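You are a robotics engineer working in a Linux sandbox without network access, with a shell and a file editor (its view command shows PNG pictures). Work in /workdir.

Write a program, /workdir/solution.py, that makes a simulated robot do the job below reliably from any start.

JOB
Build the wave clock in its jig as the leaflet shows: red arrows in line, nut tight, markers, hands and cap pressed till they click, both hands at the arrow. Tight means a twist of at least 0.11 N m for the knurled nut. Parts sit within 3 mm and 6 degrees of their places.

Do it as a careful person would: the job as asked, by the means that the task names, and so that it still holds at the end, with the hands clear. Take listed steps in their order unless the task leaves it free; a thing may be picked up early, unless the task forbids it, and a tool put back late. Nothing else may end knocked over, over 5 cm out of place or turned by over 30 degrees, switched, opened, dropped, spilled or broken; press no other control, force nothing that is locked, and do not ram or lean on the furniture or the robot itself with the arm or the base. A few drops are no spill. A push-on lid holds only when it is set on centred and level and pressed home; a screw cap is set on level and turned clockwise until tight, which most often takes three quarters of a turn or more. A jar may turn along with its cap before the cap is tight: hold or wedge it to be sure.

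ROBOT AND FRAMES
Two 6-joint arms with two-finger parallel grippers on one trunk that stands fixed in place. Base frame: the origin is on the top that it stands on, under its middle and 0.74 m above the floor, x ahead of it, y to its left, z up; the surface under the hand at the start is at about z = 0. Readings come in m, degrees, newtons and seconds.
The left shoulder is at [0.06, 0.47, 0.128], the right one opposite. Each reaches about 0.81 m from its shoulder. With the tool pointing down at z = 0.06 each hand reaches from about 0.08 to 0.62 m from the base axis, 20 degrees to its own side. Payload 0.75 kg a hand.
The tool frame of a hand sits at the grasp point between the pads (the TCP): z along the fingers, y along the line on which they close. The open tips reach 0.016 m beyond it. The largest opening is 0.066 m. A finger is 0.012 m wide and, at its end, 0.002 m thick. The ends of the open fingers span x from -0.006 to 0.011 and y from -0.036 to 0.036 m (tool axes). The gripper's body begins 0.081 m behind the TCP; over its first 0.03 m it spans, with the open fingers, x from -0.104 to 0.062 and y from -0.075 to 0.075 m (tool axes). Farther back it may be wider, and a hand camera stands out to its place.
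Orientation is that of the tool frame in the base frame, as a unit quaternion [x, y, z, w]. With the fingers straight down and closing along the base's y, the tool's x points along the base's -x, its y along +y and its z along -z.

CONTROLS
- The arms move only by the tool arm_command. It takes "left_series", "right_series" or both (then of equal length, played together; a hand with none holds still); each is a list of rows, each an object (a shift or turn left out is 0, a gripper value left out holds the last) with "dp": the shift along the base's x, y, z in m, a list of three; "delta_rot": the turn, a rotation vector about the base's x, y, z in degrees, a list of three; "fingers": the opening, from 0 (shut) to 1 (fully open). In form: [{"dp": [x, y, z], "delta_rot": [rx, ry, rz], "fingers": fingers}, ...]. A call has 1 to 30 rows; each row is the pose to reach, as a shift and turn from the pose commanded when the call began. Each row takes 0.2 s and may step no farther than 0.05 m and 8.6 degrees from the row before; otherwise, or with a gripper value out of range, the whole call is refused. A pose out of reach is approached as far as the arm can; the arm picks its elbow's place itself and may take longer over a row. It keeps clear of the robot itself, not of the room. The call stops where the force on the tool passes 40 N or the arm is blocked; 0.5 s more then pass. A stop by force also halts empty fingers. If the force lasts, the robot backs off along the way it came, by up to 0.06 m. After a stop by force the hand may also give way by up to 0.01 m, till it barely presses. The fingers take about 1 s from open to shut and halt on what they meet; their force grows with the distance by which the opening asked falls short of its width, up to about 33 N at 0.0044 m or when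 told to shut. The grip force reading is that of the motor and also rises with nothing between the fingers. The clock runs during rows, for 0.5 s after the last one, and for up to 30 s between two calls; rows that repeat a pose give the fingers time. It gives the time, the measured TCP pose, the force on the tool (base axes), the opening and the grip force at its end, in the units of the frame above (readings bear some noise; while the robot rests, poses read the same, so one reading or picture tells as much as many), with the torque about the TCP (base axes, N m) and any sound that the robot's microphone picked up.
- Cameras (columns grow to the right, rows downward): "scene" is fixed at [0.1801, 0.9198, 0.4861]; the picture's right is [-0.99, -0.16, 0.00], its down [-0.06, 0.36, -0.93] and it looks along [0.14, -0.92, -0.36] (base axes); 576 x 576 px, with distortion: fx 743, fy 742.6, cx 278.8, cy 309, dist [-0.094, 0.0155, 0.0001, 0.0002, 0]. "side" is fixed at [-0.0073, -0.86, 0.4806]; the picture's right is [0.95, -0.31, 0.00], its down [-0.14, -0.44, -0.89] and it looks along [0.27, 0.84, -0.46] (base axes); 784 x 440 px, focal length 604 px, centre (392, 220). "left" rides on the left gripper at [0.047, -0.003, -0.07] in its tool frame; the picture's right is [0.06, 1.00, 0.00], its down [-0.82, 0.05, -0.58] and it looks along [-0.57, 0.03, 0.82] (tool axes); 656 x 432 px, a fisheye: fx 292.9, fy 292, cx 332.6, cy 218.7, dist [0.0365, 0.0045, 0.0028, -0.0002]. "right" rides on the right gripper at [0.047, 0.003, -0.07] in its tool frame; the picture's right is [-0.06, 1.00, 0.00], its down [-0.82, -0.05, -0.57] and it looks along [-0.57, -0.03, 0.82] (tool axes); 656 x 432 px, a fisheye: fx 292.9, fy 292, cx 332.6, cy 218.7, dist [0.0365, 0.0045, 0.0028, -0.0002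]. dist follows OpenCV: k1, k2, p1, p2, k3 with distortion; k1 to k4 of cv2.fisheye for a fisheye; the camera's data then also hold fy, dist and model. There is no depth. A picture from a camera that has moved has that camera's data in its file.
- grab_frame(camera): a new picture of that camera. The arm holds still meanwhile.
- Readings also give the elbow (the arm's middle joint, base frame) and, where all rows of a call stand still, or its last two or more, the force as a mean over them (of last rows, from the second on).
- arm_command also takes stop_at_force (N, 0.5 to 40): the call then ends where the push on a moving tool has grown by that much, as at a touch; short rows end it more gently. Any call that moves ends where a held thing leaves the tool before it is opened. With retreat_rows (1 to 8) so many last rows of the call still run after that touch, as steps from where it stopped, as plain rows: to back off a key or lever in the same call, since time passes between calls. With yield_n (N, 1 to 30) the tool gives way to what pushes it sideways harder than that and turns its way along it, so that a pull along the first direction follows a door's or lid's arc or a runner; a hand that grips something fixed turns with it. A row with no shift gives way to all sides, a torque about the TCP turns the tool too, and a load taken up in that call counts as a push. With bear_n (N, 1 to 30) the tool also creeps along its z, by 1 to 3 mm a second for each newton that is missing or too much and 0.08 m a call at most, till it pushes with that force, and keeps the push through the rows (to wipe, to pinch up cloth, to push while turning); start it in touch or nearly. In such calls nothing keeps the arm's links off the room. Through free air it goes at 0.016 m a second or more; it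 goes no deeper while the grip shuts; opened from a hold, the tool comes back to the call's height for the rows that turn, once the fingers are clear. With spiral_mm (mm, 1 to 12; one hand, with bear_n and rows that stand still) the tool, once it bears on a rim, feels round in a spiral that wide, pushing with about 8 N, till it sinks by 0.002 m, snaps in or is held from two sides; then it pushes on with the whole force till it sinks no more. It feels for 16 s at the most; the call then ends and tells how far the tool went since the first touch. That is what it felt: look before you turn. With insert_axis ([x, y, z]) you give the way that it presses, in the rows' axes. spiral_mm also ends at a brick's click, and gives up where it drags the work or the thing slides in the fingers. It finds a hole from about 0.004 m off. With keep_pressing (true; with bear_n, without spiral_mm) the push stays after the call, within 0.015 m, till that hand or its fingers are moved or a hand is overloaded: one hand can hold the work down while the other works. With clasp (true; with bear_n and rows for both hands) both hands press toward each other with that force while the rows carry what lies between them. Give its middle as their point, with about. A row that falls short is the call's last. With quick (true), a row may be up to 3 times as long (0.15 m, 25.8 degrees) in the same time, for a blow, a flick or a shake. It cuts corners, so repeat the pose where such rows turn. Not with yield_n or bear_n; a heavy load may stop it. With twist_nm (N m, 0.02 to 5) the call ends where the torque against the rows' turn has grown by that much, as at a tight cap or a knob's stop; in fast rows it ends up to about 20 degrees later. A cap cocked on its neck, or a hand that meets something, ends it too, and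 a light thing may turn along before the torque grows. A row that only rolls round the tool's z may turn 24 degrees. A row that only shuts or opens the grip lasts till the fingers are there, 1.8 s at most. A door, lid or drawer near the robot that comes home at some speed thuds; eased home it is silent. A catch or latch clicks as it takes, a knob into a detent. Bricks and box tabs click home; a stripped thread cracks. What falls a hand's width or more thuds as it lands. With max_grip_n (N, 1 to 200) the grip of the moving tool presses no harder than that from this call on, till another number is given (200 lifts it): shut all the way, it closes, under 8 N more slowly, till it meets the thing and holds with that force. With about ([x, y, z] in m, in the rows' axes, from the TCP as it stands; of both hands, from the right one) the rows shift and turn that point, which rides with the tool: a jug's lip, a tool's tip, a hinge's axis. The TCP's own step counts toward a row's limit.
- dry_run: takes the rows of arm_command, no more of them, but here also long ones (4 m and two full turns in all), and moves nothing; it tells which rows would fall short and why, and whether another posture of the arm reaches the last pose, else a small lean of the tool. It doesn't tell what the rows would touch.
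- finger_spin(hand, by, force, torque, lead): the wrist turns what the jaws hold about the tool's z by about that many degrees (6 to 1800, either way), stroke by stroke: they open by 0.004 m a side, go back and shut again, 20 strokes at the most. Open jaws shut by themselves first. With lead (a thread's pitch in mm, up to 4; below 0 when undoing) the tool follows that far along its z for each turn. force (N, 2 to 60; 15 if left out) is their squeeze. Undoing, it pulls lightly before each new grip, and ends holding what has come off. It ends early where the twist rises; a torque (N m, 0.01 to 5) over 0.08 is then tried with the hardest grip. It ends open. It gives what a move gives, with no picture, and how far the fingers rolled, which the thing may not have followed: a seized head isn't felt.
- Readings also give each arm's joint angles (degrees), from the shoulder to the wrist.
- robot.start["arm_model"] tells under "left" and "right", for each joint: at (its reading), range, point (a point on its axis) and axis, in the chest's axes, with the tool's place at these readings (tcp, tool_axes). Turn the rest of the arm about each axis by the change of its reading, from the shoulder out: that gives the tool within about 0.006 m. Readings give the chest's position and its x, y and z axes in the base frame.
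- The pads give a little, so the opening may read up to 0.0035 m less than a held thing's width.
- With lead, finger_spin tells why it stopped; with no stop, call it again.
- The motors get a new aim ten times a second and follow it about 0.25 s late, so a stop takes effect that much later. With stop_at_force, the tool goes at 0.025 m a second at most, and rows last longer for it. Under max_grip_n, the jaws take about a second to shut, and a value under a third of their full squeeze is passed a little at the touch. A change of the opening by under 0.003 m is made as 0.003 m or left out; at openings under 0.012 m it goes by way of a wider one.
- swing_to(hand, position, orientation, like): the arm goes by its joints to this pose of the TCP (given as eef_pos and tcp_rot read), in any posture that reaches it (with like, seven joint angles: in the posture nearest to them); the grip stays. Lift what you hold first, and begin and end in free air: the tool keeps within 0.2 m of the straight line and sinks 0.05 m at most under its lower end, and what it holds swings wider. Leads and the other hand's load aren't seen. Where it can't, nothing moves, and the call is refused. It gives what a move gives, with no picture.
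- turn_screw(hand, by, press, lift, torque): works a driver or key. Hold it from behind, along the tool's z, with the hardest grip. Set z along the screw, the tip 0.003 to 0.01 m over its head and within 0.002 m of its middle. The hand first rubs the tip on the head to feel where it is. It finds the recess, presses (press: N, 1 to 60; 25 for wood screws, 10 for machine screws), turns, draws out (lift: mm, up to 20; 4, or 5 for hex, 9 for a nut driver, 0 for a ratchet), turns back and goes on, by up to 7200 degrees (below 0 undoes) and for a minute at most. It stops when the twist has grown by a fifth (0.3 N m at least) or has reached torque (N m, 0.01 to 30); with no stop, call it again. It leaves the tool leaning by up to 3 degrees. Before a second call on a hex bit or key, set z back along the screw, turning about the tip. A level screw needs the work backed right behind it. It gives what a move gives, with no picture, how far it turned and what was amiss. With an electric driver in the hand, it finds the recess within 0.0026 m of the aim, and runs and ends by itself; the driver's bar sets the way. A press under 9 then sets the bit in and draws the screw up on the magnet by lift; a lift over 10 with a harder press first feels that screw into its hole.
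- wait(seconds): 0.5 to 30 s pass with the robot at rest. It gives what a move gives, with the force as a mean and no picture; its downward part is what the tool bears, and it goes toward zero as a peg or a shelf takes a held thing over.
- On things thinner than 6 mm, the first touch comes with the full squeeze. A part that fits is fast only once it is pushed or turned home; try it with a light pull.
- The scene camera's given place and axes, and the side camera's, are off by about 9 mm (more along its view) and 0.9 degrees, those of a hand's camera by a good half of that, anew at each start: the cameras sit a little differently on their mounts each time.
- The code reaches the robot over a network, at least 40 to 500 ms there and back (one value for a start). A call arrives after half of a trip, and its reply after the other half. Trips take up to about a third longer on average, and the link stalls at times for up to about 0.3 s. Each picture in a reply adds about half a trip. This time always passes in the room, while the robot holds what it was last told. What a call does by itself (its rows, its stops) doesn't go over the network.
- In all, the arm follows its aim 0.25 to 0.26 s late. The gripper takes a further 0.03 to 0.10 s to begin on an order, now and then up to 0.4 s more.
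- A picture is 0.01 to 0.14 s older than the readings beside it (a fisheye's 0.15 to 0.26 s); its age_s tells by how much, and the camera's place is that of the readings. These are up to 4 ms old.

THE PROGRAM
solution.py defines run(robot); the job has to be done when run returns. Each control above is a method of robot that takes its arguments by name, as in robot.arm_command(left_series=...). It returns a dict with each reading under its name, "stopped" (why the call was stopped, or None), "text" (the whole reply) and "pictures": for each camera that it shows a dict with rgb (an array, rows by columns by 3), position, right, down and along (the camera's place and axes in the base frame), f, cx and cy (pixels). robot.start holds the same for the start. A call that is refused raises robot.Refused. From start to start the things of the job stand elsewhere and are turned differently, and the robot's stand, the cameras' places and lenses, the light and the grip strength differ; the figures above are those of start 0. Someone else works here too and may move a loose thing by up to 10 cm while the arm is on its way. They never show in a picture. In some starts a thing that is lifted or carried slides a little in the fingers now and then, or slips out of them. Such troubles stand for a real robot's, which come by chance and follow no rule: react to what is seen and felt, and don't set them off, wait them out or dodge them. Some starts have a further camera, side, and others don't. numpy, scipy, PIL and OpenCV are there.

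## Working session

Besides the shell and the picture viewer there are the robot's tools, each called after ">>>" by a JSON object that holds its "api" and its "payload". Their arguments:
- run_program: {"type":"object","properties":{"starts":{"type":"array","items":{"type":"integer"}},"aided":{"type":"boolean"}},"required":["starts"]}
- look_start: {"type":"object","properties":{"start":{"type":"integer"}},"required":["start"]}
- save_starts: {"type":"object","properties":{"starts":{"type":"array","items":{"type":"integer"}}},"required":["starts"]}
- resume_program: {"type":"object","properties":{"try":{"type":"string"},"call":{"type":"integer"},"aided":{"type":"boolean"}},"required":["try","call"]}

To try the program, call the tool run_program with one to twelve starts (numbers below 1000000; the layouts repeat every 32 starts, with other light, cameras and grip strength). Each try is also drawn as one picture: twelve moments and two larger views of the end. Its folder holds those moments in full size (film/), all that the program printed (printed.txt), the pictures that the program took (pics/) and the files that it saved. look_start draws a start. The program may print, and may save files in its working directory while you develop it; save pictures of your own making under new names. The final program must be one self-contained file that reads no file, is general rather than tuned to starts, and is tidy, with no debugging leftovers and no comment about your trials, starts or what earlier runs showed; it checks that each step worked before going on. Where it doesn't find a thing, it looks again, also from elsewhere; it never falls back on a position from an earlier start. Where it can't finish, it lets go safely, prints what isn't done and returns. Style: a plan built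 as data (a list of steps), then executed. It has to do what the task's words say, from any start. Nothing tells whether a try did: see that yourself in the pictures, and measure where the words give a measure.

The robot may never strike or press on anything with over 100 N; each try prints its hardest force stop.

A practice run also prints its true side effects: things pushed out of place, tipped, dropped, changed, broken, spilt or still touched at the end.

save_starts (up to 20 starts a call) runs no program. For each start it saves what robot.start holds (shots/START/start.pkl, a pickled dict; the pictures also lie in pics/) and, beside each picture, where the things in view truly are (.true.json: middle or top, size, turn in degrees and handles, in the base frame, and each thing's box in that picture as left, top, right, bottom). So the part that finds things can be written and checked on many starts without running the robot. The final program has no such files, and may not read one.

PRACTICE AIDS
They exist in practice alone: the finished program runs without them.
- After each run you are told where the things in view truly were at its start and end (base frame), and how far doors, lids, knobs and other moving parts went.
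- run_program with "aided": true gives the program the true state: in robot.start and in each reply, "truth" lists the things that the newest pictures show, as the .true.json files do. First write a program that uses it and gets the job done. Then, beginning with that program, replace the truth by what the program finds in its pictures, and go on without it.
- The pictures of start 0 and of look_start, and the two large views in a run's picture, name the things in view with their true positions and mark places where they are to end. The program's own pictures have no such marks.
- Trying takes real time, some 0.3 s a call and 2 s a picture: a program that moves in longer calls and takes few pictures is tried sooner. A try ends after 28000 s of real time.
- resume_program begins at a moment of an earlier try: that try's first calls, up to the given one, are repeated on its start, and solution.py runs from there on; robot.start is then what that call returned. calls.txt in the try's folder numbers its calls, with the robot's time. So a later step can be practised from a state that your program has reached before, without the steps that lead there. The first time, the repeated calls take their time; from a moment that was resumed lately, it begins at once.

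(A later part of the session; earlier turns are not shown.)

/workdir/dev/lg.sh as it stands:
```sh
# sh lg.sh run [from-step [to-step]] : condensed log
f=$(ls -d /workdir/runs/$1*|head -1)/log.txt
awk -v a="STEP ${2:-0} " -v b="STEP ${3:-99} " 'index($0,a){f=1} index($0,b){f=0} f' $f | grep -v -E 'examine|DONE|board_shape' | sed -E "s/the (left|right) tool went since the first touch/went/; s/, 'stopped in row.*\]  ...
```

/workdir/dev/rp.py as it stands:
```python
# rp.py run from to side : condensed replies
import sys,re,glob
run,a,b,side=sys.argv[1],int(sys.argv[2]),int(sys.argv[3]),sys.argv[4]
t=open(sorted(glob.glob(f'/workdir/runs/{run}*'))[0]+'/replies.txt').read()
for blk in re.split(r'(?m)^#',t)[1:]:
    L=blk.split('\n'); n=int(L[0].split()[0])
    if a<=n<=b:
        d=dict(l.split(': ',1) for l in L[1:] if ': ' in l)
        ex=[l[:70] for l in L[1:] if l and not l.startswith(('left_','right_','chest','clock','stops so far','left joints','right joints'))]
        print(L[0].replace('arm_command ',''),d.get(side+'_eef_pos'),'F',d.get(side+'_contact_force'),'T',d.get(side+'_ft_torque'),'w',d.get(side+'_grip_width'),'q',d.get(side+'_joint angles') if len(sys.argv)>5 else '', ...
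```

>>> {"api": "run_program", "payload": {"starts": [34,47,41,49,52,37,55,56]}}

```text
start 34: the program ran to its end; ended at 2854 s after 1086 calls; force stops 2, the hardest at 47 N; side effects: none; picture: runs/037_start34/film.png
truly, at the start (base frame, m): clock movement middle [0.246, -0.394, 0.027], turned 149.0 degrees; poured clock dial middle [0.294, 0.398, 0.043], turned -117.0 degrees; rubber washer middle [0.372, -0.121, 0.018], turned -94.0 degrees; brass washer middle [0.368, -0.181, 0.017], turned -94.0 degrees; knurled nut middle [0.364, -0.241, 0.019], turned -94.0 degrees; large hour marker middle [0.149, -0.03, 0.008], turned 157.0 degrees; large hour marker middle [0.152, -0.13, 0.014], turned -97.0 degrees; large hour marker middle [0.147, -0.17, 0.014], turned -97.0 degrees; large hour marker middle [0.142, -0.209, 0.014], turned -97.0 degrees; small hour marker middle [0.145, 0.083, 0.008], turned -9.0 degrees; small hour marker middle [0.197, -0.096, 0.014], turned -94.0 degrees; small hour marker middle [0.187, -0.174, 0.014], turned -97.0 degrees; small hour marker middle [0.182, -0.214, 0.014], turned -97.0 degrees; small hour marker middle [0.305, 0.051, 0.014], turned 47.0 degrees; small hour marker middle [0.366, -0.045, 0.008], turned -56.0 degrees; small hour marker middle [0.226, -0.179, 0.014], turned -97.0 degrees
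truly, at the end (base frame, m): clock movement middle [0.31, 0.101, 0.057], turned -90.0 degrees; poured clock dial middle [0.3, 0.1, 0.052], turned -90.0 degrees; rubber washer middle [0.299, 0.101, 0.048], turned -56.0 degrees; brass washer middle [0.3, 0.1, 0.056], turned -54.0 degrees; knurled nut middle [0.299, 0.101, 0.059], turned -61.0 degrees; large hour marker middle [0.396, 0.1, 0.057], turned -178.0 degrees; large hour marker middle [0.3, 0.004, 0.057], turned -4.0 degrees; large hour marker middle [0.204, 0.1, 0.057], turned -131.0 degrees; large hour marker middle [0.3, 0.196, 0.057], turned -68.0 degrees; small hour marker middle [0.217, 0.052, 0.057], turned 7.0 degrees; small hour marker middle [0.252, 0.017, 0.057], turned -95.0 degrees; small hour marker middle [0.217, 0.148, 0.057], turned -142.0 degrees; small hour marker middle [0.383, 0.148, 0.057], turned -37.0 degrees; small hour marker middle [0.348, 0.017, 0.057], turned 55.0 degrees; small hour marker middle [0.383, 0.052, 0.057], turned -41.0 degrees; small hour marker middle [0.252, 0.183, 0.057], turned -39.0 degrees
#449 Setback: the large marker does not find its way in.
#465 Setback: the large marker does not find its way in.
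#848 Setback: the hour hand does not find its way in.
#865 Setback: the hour hand does not find its way in.
#896 Setback: the hour hand does not find its way in.
#908 Setback: the hour hand does not find its way in.
#1054 Setback: the minute hand is not seen in its place.
#1060 Setback: the minute hand is not seen in its place.
#1066 Setback: the minute hand is not seen in its place.
#1072 Setback: the minute hand is not seen in its place.
#1078 Setback: the minute hand is not seen in its place.
#1084 Setback: the minute hand is not seen in its place.
gave up at 28 clock looked over

start 47: the program ran to its end; ended at 806 s after 330 calls; force stops 0; side effects: none; picture: runs/037_start47/film.png
truly, at the start (base frame, m): clock movement middle [0.099, -0.228, 0.027], turned -115.0 degrees; poured clock dial middle [0.306, 0.408, 0.043], turned -132.0 degrees; rubber washer middle [0.395, -0.126, 0.018], turned -92.0 degrees; brass washer middle [0.393, -0.186, 0.017], turned -92.0 degrees; knurled nut middle [0.391, -0.246, 0.019], turned -92.0 degrees; large hour marker middle [0.132, 0.077, 0.008], turned -88.0 degrees; large hour marker middle [0.098, 0.038, 0.008], turned -114.0 degrees; large hour marker middle [0.177, -0.143, 0.008], turned 3.0 degrees; large hour marker middle [0.171, -0.181, 0.008], turned 93.0 degrees; small hour marker middle [0.247, 0.13, 0.014], turned 73.0 degrees; small hour marker middle [0.18, 0.01, 0.008], turned -129.0 degrees; small hour marker middle [0.243, -0.163, 0.014], turned -101.0 degrees; small hour marker middle [0.235, -0.202, 0.014], turned -101.0 degrees; small hour marker middle [0.297, -0.092, 0.014], turned -101.0 degrees; small hour marker middle [0.29, -0.131, 0.014], turned -101.0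 degrees; small hour marker middle [0.282, -0.171, 0.014], turned -101.0 degrees
truly, at the end (base frame, m): clock movement middle [0.31, 0.1, 0.062], turned -90.0 degrees; poured clock dial middle [0.299, 0.101, 0.057], turned -90.0 degrees; rubber washer middle [0.299, 0.101, 0.051], turned -37.0 degrees; brass washer middle [0.393, -0.186, 0.017], turned -92.0 degrees; knurled nut middle [0.391, -0.246, 0.019], turned -92.0 degrees; large hour marker middle [0.132, 0.077, 0.008], turned -88.0 degrees; large hour marker middle [0.098, 0.038, 0.008], turned -114.0 degrees; large hour marker middle [0.177, -0.143, 0.008], turned 3.0 degrees; large hour marker middle [0.171, -0.181, 0.008], turned 94.0 degrees; small hour marker middle [0.219, -0.078, 0.014], turned 2.0 degrees; small hour marker middle [0.18, 0.01, 0.008], turned -129.0 degrees; small hour marker middle [0.243, -0.163, 0.014], turned -101.0 degrees; small hour marker middle [0.235, -0.202, 0.014], turned -101.0 degrees; small hour marker middle [0.297, -0.092, 0.014], turned -101.0 degrees; small hour marker middle [0.29, -0.131, 0.014], turned -101.0 degrees; small hour marker middle [0.282, -0.171, 0.014], turned -101.0 degrees
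#198 Setback: the left arm was stopped: out of reach.
#225 Setback: the left arm was stopped: out of reach.
#253 Setback: the dial was not found.
#278 Setback: the dial was not found.
#303 Setback: the dial was not found.
#328 Setback: the dial was not found.
gave up at 8 dial on the posts, arrows in line

start 41: the program ran to its end; ended at 1989 s after 887 calls; force stops 0; side effects: none; picture: runs/037_start41/film.png
truly, at the start (base frame, m): clock movement middle [0.232, -0.349, 0.027], turned -53.0 degrees; poured clock dial middle [0.28, 0.289, 0.043], turned -106.0 degrees; rubber washer middle [0.331, -0.125, 0.018], turned -93.0 degrees; brass washer middle [0.328, -0.185, 0.017], turned -93.0 degrees; knurled nut middle [0.325, -0.244, 0.019], turned -93.0 degrees; large hour marker middle [0.094, -0.094, 0.008], turned 155.0 degrees; large hour marker middle [0.112, -0.013, 0.008], turned -27.0 degrees; large hour marker middle [0.058, -0.242, 0.008], turned -75.0 degrees; large hour marker middle [0.099, -0.179, 0.008], turned -120.0 degrees; small hour marker middle [0.199, -0.133, 0.014], turned -85.0 degrees; small hour marker middle [0.202, -0.172, 0.014], turned -85.0 degrees; small hour marker middle [0.206, -0.212, 0.014], turned -85.0 degrees; small hour marker middle [0.209, -0.252, 0.014], turned -85.0 degrees; small hour marker middle [0.239, -0.129, 0.014], turned -85.0 degrees; small hour marker middle [0.242, -0.169, 0.014], turned -85.0 degrees; small hour marker middle [0.246, -0.209, 0.014], turned -85.0 degrees
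truly, at the end (base frame, m): clock movement middle [0.261, 0.05, 0.057], turned -90.0 degrees; poured clock dial middle [0.249, 0.05, 0.052], turned -86.0 degrees; rubber washer middle [0.25, 0.05, 0.048], turned -36.0 degrees; brass washer middle [0.249, 0.05, 0.056], turned -31.0 degrees; knurled nut middle [0.25, 0.05, 0.059], turned -43.0 degrees; large hour marker middle [0.256, -0.046, 0.057], turned 129.0 degrees; large hour marker middle [0.345, 0.057, 0.057], turned -23.0 degrees; large hour marker middle [0.242, 0.145, 0.057], turned 174.0 degrees; large hour marker middle [0.154, 0.043, 0.057], turned -115.0 degrees; small hour marker middle [0.303, -0.03, 0.057], turned -80.0 degrees; small hour marker middle [0.208, -0.037, 0.057], turned -82.0 degrees; small hour marker middle [0.163, 0.091, 0.057], turned -68.0 degrees; small hour marker middle [0.329, 0.104, 0.057], turned -126.0 degrees; small hour marker middle [0.336, 0.008, 0.057], turned -98.0 degrees; small hour marker middle [0.17, -0.004, 0.057], turned -66.0 degrees; small hour marker middle [0.195, 0.129, 0.057], turned -79.0 degrees
#480 Setback: the large marker does not find its way in.
#511 Setback: the large marker has not clicked home.
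#826 Setback: the minute hand does not find its way in.
all done, call 885

start 49: the program ran to its end; ended at 2043 s after 915 calls; force stops 1, the hardest at 41 N; side effects: none; picture: runs/037_start49/film.png
truly, at the start (base frame, m): clock movement middle [0.117, -0.201, 0.027], turned -147.0 degrees; poured clock dial middle [0.305, 0.325, 0.043], turned -134.0 degrees; rubber washer middle [0.401, -0.144, 0.018], turned -92.0 degrees; brass washer middle [0.399, -0.204, 0.017], turned -92.0 degrees; knurled nut middle [0.398, -0.264, 0.019], turned -92.0 degrees; large hour marker middle [0.129, -0.037, 0.008], turned -22.0 degrees; large hour marker middle [0.225, -0.162, 0.008], turned 14.0 degrees; large hour marker middle [0.252, -0.21, 0.014], turned -90.0 degrees; large hour marker middle [0.331, -0.347, 0.008], turned 136.0 degrees; small hour marker middle [0.214, -0.059, 0.008], turned 46.0 degrees; small hour marker middle [0.292, -0.17, 0.014], turned -90.0 degrees; small hour marker middle [0.292, -0.21, 0.014], turned -90.0 degrees; small hour marker middle [0.292, -0.25, 0.014], turned -90.0 degrees; small hour marker middle [0.332, -0.13, 0.014], turned -90.0 degrees; small hour marker middle [0.332, -0.17, 0.014], turned -90.0 degrees; small hour marker middle [0.332, -0.21, 0.014], turned -90.0 degrees
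truly, at the end (base frame, m): clock movement middle [0.36, 0.05, 0.057], turned -90.0 degrees; poured clock dial middle [0.349, 0.049, 0.052], turned -88.0 degrees; rubber washer middle [0.349, 0.05, 0.048], turned -53.0 degrees; brass washer middle [0.35, 0.049, 0.056], turned -55.0 degrees; knurled nut middle [0.349, 0.05, 0.059], turned -66.0 degrees; large hour marker middle [0.254, 0.045, 0.057], turned -10.0 degrees; large hour marker middle [0.445, 0.052, 0.057], turned -125.0 degrees; large hour marker middle [0.353, -0.047, 0.057], turned -87.0 degrees; large hour marker middle [0.346, 0.145, 0.057], turned -117.0 degrees; small hour marker middle [0.305, -0.036, 0.057], turned 49.0 degrees; small hour marker middle [0.268, -0.002, 0.057], turned -73.0 degrees; small hour marker middle [0.265, 0.094, 0.057], turned -43.0 degrees; small hour marker middle [0.394, 0.134, 0.057], turned -14.0 degrees; small hour marker middle [0.434, 0.004, 0.057], turned -88.0 degrees; small hour marker middle [0.4, -0.032, 0.057], turned -88.0 degrees; small hour marker middle [0.299, 0.13, 0.057], turned -29.0 degrees
#462 Setback: the large marker does not find its way in.
#747 Setback: the small marker is no longer where it was seen.
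#837 Setback: no hand can bring the small marker to its place.
#893 Setback: the hour hand does not point at the arrow.
#897 Setback: the hour hand does not point at the arrow.
#901 Setback: the hour hand does not point at the arrow.
#905 Setback: the hour hand does not point at the arrow.
#909 Setback: the hour hand does not point at the arrow.
#913 Setback: the hour hand does not point at the arrow.
gave up at 25 hour hand clicked on

start 52: the program ran to its end; ended at 2727 s after 1021 calls; force stops 0; side effects: none; picture: runs/037_start52/film.png
truly, at the start (base frame, m): clock movement middle [0.05, -0.126, 0.027], turned -105.0 degrees; poured clock dial middle [0.353, 0.325, 0.043], turned -144.0 degrees; rubber washer middle [0.43, -0.163, 0.018], turned -93.0 degrees; brass washer middle [0.428, -0.223, 0.017], turned -93.0 degrees; knurled nut middle [0.425, -0.283, 0.019], turned -93.0 degrees; large hour marker middle [0.242, -0.117, 0.008], turned 44.0 degrees; large hour marker middle [0.133, -0.049, 0.008], turned -20.0 degrees; large hour marker middle [0.263, -0.224, 0.014], turned -89.0 degrees; large hour marker middle [0.263, -0.264, 0.014], turned -89.0 degrees; small hour marker middle [0.302, -0.144, 0.014], turned -89.0 degrees; small hour marker middle [0.302, -0.184, 0.014], turned -89.0 degrees; small hour marker middle [0.303, -0.224, 0.014], turned -89.0 degrees; small hour marker middle [0.303, -0.264, 0.014], turned -89.0 degrees; small hour marker middle [0.455, -0.046, 0.008], turned 6.0 degrees; small hour marker middle [0.342, -0.183, 0.014], turned -89.0 degrees; small hour marker middle [0.343, -0.223, 0.014], turned -89.0 degrees
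truly, at the end (base frame, m): clock movement middle [0.361, 0.051, 0.057], turned -90.0 degrees; poured clock dial middle [0.35, 0.05, 0.052], turned -88.0 degrees; rubber washer middle [0.35, 0.05, 0.048], turned -59.0 degrees; brass washer middle [0.35, 0.05, 0.056], turned -52.0 degrees; knurled nut middle [0.35, 0.051, 0.059], turned -63.0 degrees; large hour marker middle [0.446, 0.054, 0.057], turned -27.0 degrees; large hour marker middle [0.254, 0.047, 0.057], turned -3.0 degrees; large hour marker middle [0.353, -0.046, 0.057], turned -87.0 degrees; large hour marker middle [0.346, 0.146, 0.057], turned 2.0 degrees; small hour marker middle [0.401, -0.031, 0.057], turned -131.0 degrees; small hour marker middle [0.305, -0.035, 0.057], turned -72.0 degrees; small hour marker middle [0.265, 0.095, 0.057], turned -56.0 degrees; small hour marker middle [0.431, 0.101, 0.057], turned 4.0 degrees; small hour marker middle [0.435, 0.005, 0.057], turned -37.0 degrees; small hour marker middle [0.269, -0.001, 0.057], turned -56.0 degrees; small hour marker middle [0.299, 0.132, 0.057], turned -26.0 degrees
#809 Setback: the hour hand does not find its way in.
#827 Setback: the hour hand does not find its way in.
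#872 Setback: the hour hand does not find its way in.
#886 Setback: the hour hand does not find its way in.
all done, call 1018

start 37: the program ran to its end; ended at 2565 s after 1064 calls; force stops 2, the hardest at 42 N; side effects: none; picture: runs/037_start37/film.png
truly, at the start (base frame, m): clock movement middle [0.24, -0.382, 0.027], turned 56.0 degrees; poured clock dial middle [0.284, 0.268, 0.043], turned -98.0 degrees; rubber washer middle [0.453, -0.184, 0.018], turned -90.0 degrees; brass washer middle [0.453, -0.244, 0.017], turned -90.0 degrees; knurled nut middle [0.453, -0.304, 0.019], turned -90.0 degrees; large hour marker middle [0.129, -0.116, 0.008], turned -116.0 degrees; large hour marker middle [0.271, -0.179, 0.014], turned -91.0 degrees; large hour marker middle [0.27, -0.219, 0.014], turned -91.0 degrees; large hour marker middle [0.269, -0.259, 0.014], turned -91.0 degrees; small hour marker middle [0.199, -0.072, 0.008], turned 59.0 degrees; small hour marker middle [0.223, -0.027, 0.008], turned 116.0 degrees; small hour marker middle [0.31, -0.219, 0.014], turned -91.0 degrees; small hour marker middle [0.309, -0.259, 0.014], turned -91.0 degrees; small hour marker middle [0.349, 0.001, 0.014], turned 149.0 degrees; small hour marker middle [0.351, -0.18, 0.014], turned -91.0 degrees; small hour marker middle [0.35, -0.22, 0.014], turned -91.0 degrees
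truly, at the end (base frame, m): clock movement middle [0.362, 0.05, 0.057], turned -90.0 degrees; poured clock dial middle [0.351, 0.05, 0.052], turned -88.0 degrees; rubber washer middle [0.351, 0.05, 0.048], turned -62.0 degrees; brass washer middle [0.351, 0.05, 0.056], turned -49.0 degrees; knurled nut middle [0.351, 0.05, 0.059], turned -55.0 degrees; large hour marker middle [0.255, 0.047, 0.057], turned -114.0 degrees; large hour marker middle [0.447, 0.053, 0.057], turned -131.0 degrees; large hour marker middle [0.354, -0.046, 0.057], turned -74.0 degrees; large hour marker middle [0.348, 0.146, 0.057], turned 1.0 degrees; small hour marker middle [0.269, 0.0, 0.057], turned 46.0 degrees; small hour marker middle [0.305, -0.034, 0.057], turned 128.0 degrees; small hour marker middle [0.266, 0.096, 0.057], turned -74.0 degrees; small hour marker middle [0.433, 0.1, 0.057], turned 17.0 degrees; small hour marker middle [0.435, 0.004, 0.057], turned 121.0 degrees; small hour marker middle [0.401, -0.032, 0.057], turned -89.0 degrees; small hour marker middle [0.3, 0.132, 0.057], turned -121.0 degrees
#558 Setback: the small marker does not find its way in.
#573 Setback: the small marker does not find its way in.
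#627 Setback: the small marker does not find its way in.
#653 Setback: the small marker does not find its way in.
all done, call 1061

start 55: the program ran to its end; ended at 2098 s after 911 calls; force stops 0; side effects: none; picture: runs/037_start55/film.png
truly, at the start (base frame, m): clock movement middle [0.111, -0.291, 0.027], turned -138.0 degrees; poured clock dial middle [0.309, 0.303, 0.043], turned -113.0 degrees; rubber washer middle [0.409, -0.142, 0.018], turned -90.0 degrees; brass washer middle [0.409, -0.202, 0.017], turned -90.0 degrees; knurled nut middle [0.409, -0.262, 0.019], turned -90.0 degrees; large hour marker middle [0.198, -0.069, 0.008], turned 51.0 degrees; large hour marker middle [0.144, -0.134, 0.008], turned -27.0 degrees; large hour marker middle [0.098, -0.086, 0.008], turned 129.0 degrees; large hour marker middle [0.271, -0.332, 0.008], turned -61.0 degrees; small hour marker middle [0.292, -0.13, 0.014], turned -90.0 degrees; small hour marker middle [0.292, -0.17, 0.014], turned -90.0 degrees; small hour marker middle [0.292, -0.21, 0.014], turned -90.0 degrees; small hour marker middle [0.224, -0.227, 0.008], turned 86.0 degrees; small hour marker middle [0.427, 0.023, 0.014], turned -88.0 degrees; small hour marker middle [0.267, -0.06, 0.008], turned 169.0 degrees; small hour marker middle [0.332, -0.21, 0.014], turned -90.0 degrees
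truly, at the end (base frame, m): clock movement middle [0.36, 0.05, 0.057], turned -90.0 degrees; poured clock dial middle [0.35, 0.05, 0.052], turned -91.0 degrees; rubber washer middle [0.35, 0.05, 0.048], turned -57.0 degrees; brass washer middle [0.35, 0.05, 0.056], turned -54.0 degrees; knurled nut middle [0.349, 0.05, 0.059], turned -55.0 degrees; large hour marker middle [0.446, 0.049, 0.057], turned 146.0 degrees; large hour marker middle [0.348, -0.046, 0.057], turned -42.0 degrees; large hour marker middle [0.254, 0.052, 0.057], turned 158.0 degrees; large hour marker middle [0.351, 0.146, 0.057], turned 12.0 degrees; small hour marker middle [0.397, -0.034, 0.057], turned -91.0 degrees; small hour marker middle [0.266, 0.004, 0.057], turned -61.0 degrees; small hour marker middle [0.267, 0.1, 0.057], turned -31.0 degrees; small hour marker middle [0.434, 0.097, 0.057], turned 146.0 degrees; small hour marker middle [0.301, -0.032, 0.057], turned -165.0 degrees; small hour marker middle [0.432, 0.001, 0.057], turned 167.0 degrees; small hour marker middle [0.303, 0.134, 0.057], turned -16.0 degrees
#157 Setback: the rubber washer does not sit on its seat.
#382 Setback: the large marker is no longer where it was seen.
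all done, call 908

start 56: the program ran to its end; ended at 2195 s after 856 calls; force stops 1, the hardest at 42 N; side effects: none; picture: runs/037_start56/film.png
truly, at the start (base frame, m): clock movement middle [0.213, -0.362, 0.027], turned 69.0 degrees; poured clock dial middle [0.138, 0.236, 0.043], turned -89.0 degrees; rubber washer middle [0.333, -0.126, 0.018], turned -93.0 degrees; brass washer middle [0.33, -0.186, 0.017], turned -93.0 degrees; knurled nut middle [0.326, -0.246, 0.019], turned -93.0 degrees; large hour marker middle [0.083, -0.037, 0.008], turned 29.0 degrees; large hour marker middle [0.094, -0.26, 0.008], turned 22.0 degrees; large hour marker middle [0.0, -0.097, 0.008], turned -94.0 degrees; large hour marker middle [0.003, -0.265, 0.008], turned -150.0 degrees; small hour marker middle [0.229, -0.094, 0.006], turned -121.0 degrees; small hour marker middle [0.215, -0.184, 0.014], turned -92.0 degrees; small hour marker middle [0.213, -0.224, 0.014], turned -92.0 degrees; small hour marker middle [0.212, -0.264, 0.014], turned -92.0 degrees; small hour marker middle [0.256, -0.146, 0.014], turned -92.0 degrees; small hour marker middle [0.255, -0.186, 0.014], turned -92.0 degrees; small hour marker middle [0.253, -0.226, 0.014], turned -92.0 degrees
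truly, at the end (base frame, m): clock movement middle [0.26, 0.049, 0.057], turned -90.0 degrees; poured clock dial middle [0.25, 0.049, 0.052], turned -90.0 degrees; rubber washer middle [0.249, 0.049, 0.048], turned -38.0 degrees; brass washer middle [0.249, 0.049, 0.056], turned -38.0 degrees; knurled nut middle [0.249, 0.049, 0.059], turned -50.0 degrees; large hour marker middle [0.346, 0.049, 0.057], turned -2.0 degrees; large hour marker middle [0.154, 0.049, 0.057], turned 21.0 degrees; large hour marker middle [0.249, -0.047, 0.057], turned -77.0 degrees; large hour marker middle [0.25, 0.145, 0.057], turned -150.0 degrees; small hour marker middle [0.333, 0.001, 0.057], turned 139.0 degrees; small hour marker middle [0.201, -0.034, 0.057], turned -78.0 degrees; small hour marker middle [0.167, 0.097, 0.057], turned -77.0 degrees; small hour marker middle [0.333, 0.097, 0.057], turned -48.0 degrees; small hour marker middle [0.297, -0.034, 0.057], turned -92.0 degrees; small hour marker middle [0.166, 0.001, 0.057], turned -77.0 degrees; small hour marker middle [0.202, 0.132, 0.057], turned -32.0 degrees
all done, call 854
```

```bash
cd /workdir/dev; W=200 sh lg.sh 037_start47 8 | head -24; python rp.py 037_start47 186 228 left q | cut -c1-260
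```

```text
#185 STEP 8 dial on the posts arrows in line
#189 fit refit dial_shape d [0.0 0.1 -0.1] [-0. 0. 0.] sup 0.90/304 -> [310.7 404.6 45.9] yaw-42.4 tilt0.0
#189 plan_dial_move turn 50.0 dial [310.7 404.6 46.0] yaw-42.4 tilt0.0 q [-29. 35. 107. 37. 110. -64.] [ 40. 18. 158. 146. 81. -87.]
#191 fit pinch_dial dial_shape d [0.3 -0.3 0.4] [-0.2 0. 0.1] sup 0.59/108 -> [311.0 404.3 46.4] yaw-42.3 tilt0.2
#198 NOTE left None ["left hand out of reach approached as far as the arm can: row 4 (row 4: the arm would meet the robot's body; short by 0.004 m and 0.0 degrees)"] at [263.9 482.8 73.5] w 0.0053
#198 PRINT Setback: the left arm was stopped: out of reach.
#198 RECOVER
#204 fit sight_dial dial_shape d [2.2 -4.0 -1.0] [ 0.7 0.3 -0.1] sup 0.85/136 -> [303.6 91.0 115.7] yaw-0.6 tilt7.2
#204 fit sight_dial dial_shape d [0.0 -0.0 0.0] [0. 0. 0.] sup 0.85/136 -> [303.6 91.0 115.7] yaw-0.6 tilt7.2
#206 fit sight_dial dial_shape d [0.1 0.0 -0.1] [ 0.1 -0.1 -0. ] sup 0.88/148 -> [301.3 94.6 98.5] yaw-0.6 tilt6.4
#206 fit sight_dial dial_shape d [0.0 -0.0 -0.0] [0. 0. 0.] sup 0.88/148 -> [301.3 94.6 98.5] yaw-0.6 tilt6.4
#208 fit sight_dial dial_shape d [0.0 -0.2 -0.2] [ 0.1 -0. -0.1] sup 0.88/169 -> [300.5 96.3 72.6] yaw-0.5 tilt6.5
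#208 fit sight_dial dial_shape d [-0.0 -0.0 -0.0] [ 0. -0. -0.] sup 0.88/169 -> [300.5 96.3 72.6] yaw-0.5 tilt6.5
#210 fit sight_dial dial_shape d [-0.0 0.0 0.1] [ 0. -0. -0.] sup 0.86/166 -> [300.8 96.1 72.9] yaw-0.4 tilt6.5
#210 fit sight_dial dial_shape d [0.0 -0.0 -0.0] [ 0. 0. -0.] sup 0.86/166 -> [300.8 96.1 72.9] yaw-0.4 tilt6.5
#212 fit sight_dial dial_shape d [-0.1 0.1 -0.2] [-0. 0. -0.] sup 0.86/167 -> [301.3 96.0 73.9] yaw-0.4 tilt6.2
#212 fit sight_dial dial_shape d [-0.0 0.0 -0.0] [ 0. -0. -0.] sup 0.86/167 -> [301.3 96.0 73.9] yaw-0.4 tilt6.2
#214 fit sight_dial dial_shape d [-0.1 -0.1 -0.1] [ 0. 0. -0.] sup 0.86/168 -> [301.5 96.2 70.9] yaw-0.4 tilt6.8
#214 fit sight_dial dial_shape d [-0.0 0.0 -0.0] [-0. -0. -0.] sup 0.86/168 -> [301.5 96.2 70.9] yaw-0.4 tilt6.8
#216 fit sight_dial dial_shape d [0.0 0.1 -0.1] [0. 0.1 0. ] sup 0.87/168 -> [301.4 96.0 71.1] yaw-0.4 tilt6.8
#216 fit sight_dial dial_shape d [0.0 -0.0 0.0] [0. 0. 0.] sup 0.87/168 -> [301.4 96.0 71.1] yaw-0.4 tilt6.8
#218 fit sight_dial dial_shape d [0.1 -0.1 0.0] [-0. -0. -0.] sup 0.87/168 -> [301.6 96.0 71.4] yaw-0.4 tilt6.7
#218 fit sight_dial dial_shape d [-0.0 -0.0 -0.0] [-0. -0. -0.] sup 0.87/168 -> [301.6 96.0 71.4] yaw-0.4 tilt6.7
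#225 NOTE left None ["left hand out of reach approached as far as the arm can: row 4 (row 4: the arm would meet the robot's body; short by 0.006 m and 0.0 degrees)"] at [255.1 208.8 82.4] w 0.0658
186 {} [23] [0.3201, 0.412, 0.1677] F [-2.5, 0.4, -3.4] T [0.0, -0.19, -0.08] w 0.0658 q [18.2, -7.5, 0.0, 111.6, -7.5, 89.3, -10.6] 
188 {} [19] [0.2621, 0.4009, 0.1596] F [0.8, -0.1, 1.1] T [0.15, 0.02, 0.03] w 0.0658 q [38.2, -36.3, 0.0, 138.3, -22.4, 67.9, 59.1] 
190 {} [29] [0.3453, 0.5351, 0.0955] F [1.6, 0.1, -1.2] T [-0.05, 0.14, -0.14] w 0.0658 q [-33.2, 35.5, 0.0, 97.6, 35.6, 119.0, -59.7] 
192 {} [4] [0.3453, 0.5344, 0.0649] F [-2.2, -1.2, 0.7] T [-0.06, -0.01, 0.03] w 0.0658 q [-33.2, 39.5, 0.0, 97.5, 34.7, 115.8, -62.4] 
193 {} [4] [0.3451, 0.5352, 0.0656] F [-0.9, -0.7, -0.3] T [0.01, -0.01, 0.01] w 0.0658 q [-33.3, 39.5, 0.0, 97.4, 34.6, 115.9, -62.4] 
194 {} [10] [0.3269, 0.4926, 0.065] F [3.2, 2.1, -3.6] T [-0.15, 0.13, -0.09] w 0.0658 q [-29.7, 35.0, 0.0, 107.4, 36.9, 110.1, -64.2] 
195 {'max_grip_n': 200} [8] [0.3269, 0.4925, 0.0651] F [1.7, 1.4, -0.3] T [-0.1, 0.07, -0.05] w 0.0056 q [-29.7, 34.9, 0.0, 107.4, 36.9, 110.1, -64.0] 
196 {} [20] [0.2493, 0.4734, 0.0871] F [2.2, 2.8, -5.4] T [0.11, 0.08, -0.03] w 0.0053 q [-59.2, 11.7, 0.0, 150.2, 53.6, 89.8, -73.4] 
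197 {} [4] [0.249, 0.4714, 0.0875] F [1.1, 0.6, 0.4] T [0.31, 0.14, 0.02] w 0.0053 q [-59.1, 12.4, 0.0, 150.4, 53.9, 90.2, -74.2] 
198 {} [9] [0.2483, 0.4701, 0.0756] F [-2.5, -2.1, 0.8] T [-0.05, 0.04, -0.14] w 0.0053 q [-59.1, 16.3, 0.0, 150.4, 54.0, 88.6, -76.8] ['left hand out of reach, approached as far as the arm can: row 4 (row 4']
199 {} [9] [0.2488, 0.4716, 0.1027] F [0.2, -0.8, -2.0] T [0.13, 0.07, 0.02] w 0.0053 q [-59.1, 7.9, 0.0, 150.4, 53.8, 92.4, -69.8] 
200 {} [19] [0.2476, 0.1713, 0.1164] F [-0.9, 2.1, -6.5] T [-0.07, -0.03, -0.07] w 0.0053 q [40.0, 2.3, 0.0, 158.6, 144.0, 66.9, -78.7] 
201 {} [4] [0.2481, 0.169, 0.1243] F [2.7, -0.9, -8.5] T [-0.01, -0.03, -0.15] w 0.0053 q [39.9, 1.3, 0.0, 158.0, 143.0, 66.8, -78.0] 
202 {} [23] [0.2483, 0.1687, 0.1247] F [2.1, -0.7, -7.2] T [-0.01, 0.02, -0.1] w 0.0053 q [40.0, 1.2, 0.0, 158.0, 143.1, 66.7, -78.0] 
203 {} [7] [0.2477, 0.1693, 0.1242] F [0.8, -0.3, -5.8] T [-0.07, -0.02, -0.05] w 0.0053 q [39.9, 1.3, 0.0, 158.1, 143.1, 67.0, -78.0] 
205 {} [11] [0.2447, 0.1729, 0.1068] F [1.0, -0.6, -3.6] T [0.01, 0.05, 0.06] w 0.0053 q [39.4, 8.0, 0.0, 159.2, 144.4, 74.6, -82.4] 
207 {} [12] [0.2435, 0.1746, 0.0825] F [-1.9, 2.0, -1.1] T [0.11, 0.06, -0.06] w 0.0053 q [39.4, 16.7, 0.0, 159.2, 145.5, 82.0, -86.9] 
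209 {} [7] [0.2437, 0.1744, 0.0826] F [-1.6, 0.3, -2.3] T [0.05, 0.03, 0.01] w 0.0053 q [39.4, 16.8, 0.0, 159.1, 145.5, 82.0, -86.4] 
211 {} [7] [0.2443, 0.1741, 0.0834] F [-1.4, 1.9, 0.0] T [0.15, 0.05, -0.01] w 0.0053 q [39.4, 16.9, 0.0, 159.1, 145.6, 82.3, -86.9] 
213 {} [7] [0.2446, 0.1744, 0.0815] F [0.2, 1.6, -1.5] T [0.31, 0.1, -0.06] w 0.0053 q [39.4, 16.9, 0.0, 159.0, 145.6, 81.7, -86.5] 
215 {} [7] [0.2445, 0.1742, 0.0817] F [-0.5, -0.7, -3.5] T [0.25, 0.13, 0.08] w 0.0053 q [39.4, 16.9, 0.0, 159.0, 145.6, 81.7, -86.5] 
217 {} [7] [0.2446, 0.1742, 0.0819] F [-0.1, 0.2, -4.1] T [0.22, 0.08, 0.09] w 0.0053 q [39.4, 16.8, 0.0, 159.0, 145.6, 81.7, -86.5] 
219 {} [11] [0.2442, 0.1746, 0.0773] F [-0.5, 1.4, -0.3] T [0.16, 0.09, -0.06] w 0.0053 q [39.4, 18.8, 0.0, 159.0, 145.8, 83.7, -87.6] 
220 {} [2] [0.2443, 0.1745, 0.0777] F [-1.1, 1.4, 1.0] T [0.23, 0.07, -0.04] w 0.0126 q [39.4, 18.8, 0.0, 158.9, 145.8, 83.7, -87.6] 
221 {} [2] [0.2441, 0.1745, 0.0785] F [-0.9, 0.5, 3.6] T [0.24, 0.06, -0.07] w 0.0238 q [39.4, 18.9, 0.0, 158.9, 145.8, 84.1, -87.6] 
222 {} [2] [0.244, 0.174, 0.0789] F [-1.3, 2.0, 1.0] T [-0.06, 0.02, 0.04] w 0.0378 q [39.5, 18.8, 0.0, 158.9, 145.8, 84.1, -87.6] 
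223 {} [2] [0.2441, 0.174, 0.079] F [-2.6, 0.2, 2.1] T [0.09, 0.07, 0.04] w 0.0518 q [39.5, 18.8, 0.0, 158.9, 145.8, 84.1, -87.7] 
224 {} [2] [0.2442, 0.1739, 0.079] F [-0.9, 0.0, 2.5] T [0.08, 0.0, 0.03] w 0.0658 q [39.5, 18.8, 0.0, 158.9, 145.8, 84.1, -87.8] 
225 {} [10] [0.2352, 0.198, 0.0861] F [2.2, -2.9, 3.8] T [0.2, 0.08, 0.06] w 0.0658 q [34.2, 18.0, 0.0, 163.1, 140.6, 88.2, -90.6] ['left hand out of reach, approached as far as the arm can: row 4 (row 4']
226 {} [3] [0.235, 0.1984, 0.086] F [1.2, -2.0, 3.7] T [0.22, 0.06, 0.09] w 0.0658 q [34.1, 18.0, 0.0, 163.2, 140.6, 88.3, -90.6] 
227 {} [11] [0.2349, 0.1985, 0.086] F [2.4, -1.6, 3.8] T [0.19, 0.08, 0.08] w 0.0658 q [34.1, 18.0, 0.0, 163.2, 140.6, 88.3, -90.6] ['left hand out of reach, approached as far as the arm can: row 1 (row 1']
228 {} [30] [0.2665, 0.458, 0.2203] F [3.6, -0.3, 2.5] T [-0.04, 0.13, -0.02] w 0.0658 q [8.6, -28.1, 0.0, 118.4, -5.5, 91.2, 9.5] 
```

```bash
cd /workdir; ls; ls runs | tail -12; wc src/*.py
```

```text
build.sh
dev
mont.py
pics
runs
shots
solution.py
src
start0
tmp
036_start21
036_start22
036_start23
036_start5
037_start34
037_start37
037_start41
037_start47
037_start49
037_start52
037_start55
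037_start56
   149    652   4921 src/a_geometry.py
   241   1361  10762 src/b_camera.py
   134    728   6895 src/c_calibration.py
   152   1054   8226 src/d_landmarks.py
   182   1179   9716 src/e_arm.py
   137    905   7056 src/f_parts.py
    60    424   3130 src/g_room.py
   218   1393  12113 src/h_bench.py
   184   1398  11368 src/i_stock.py
   348   2318  18754 src/j_handling.py
   512   3210  28180 src/k_job.py
  2317  14622 121121 total
```

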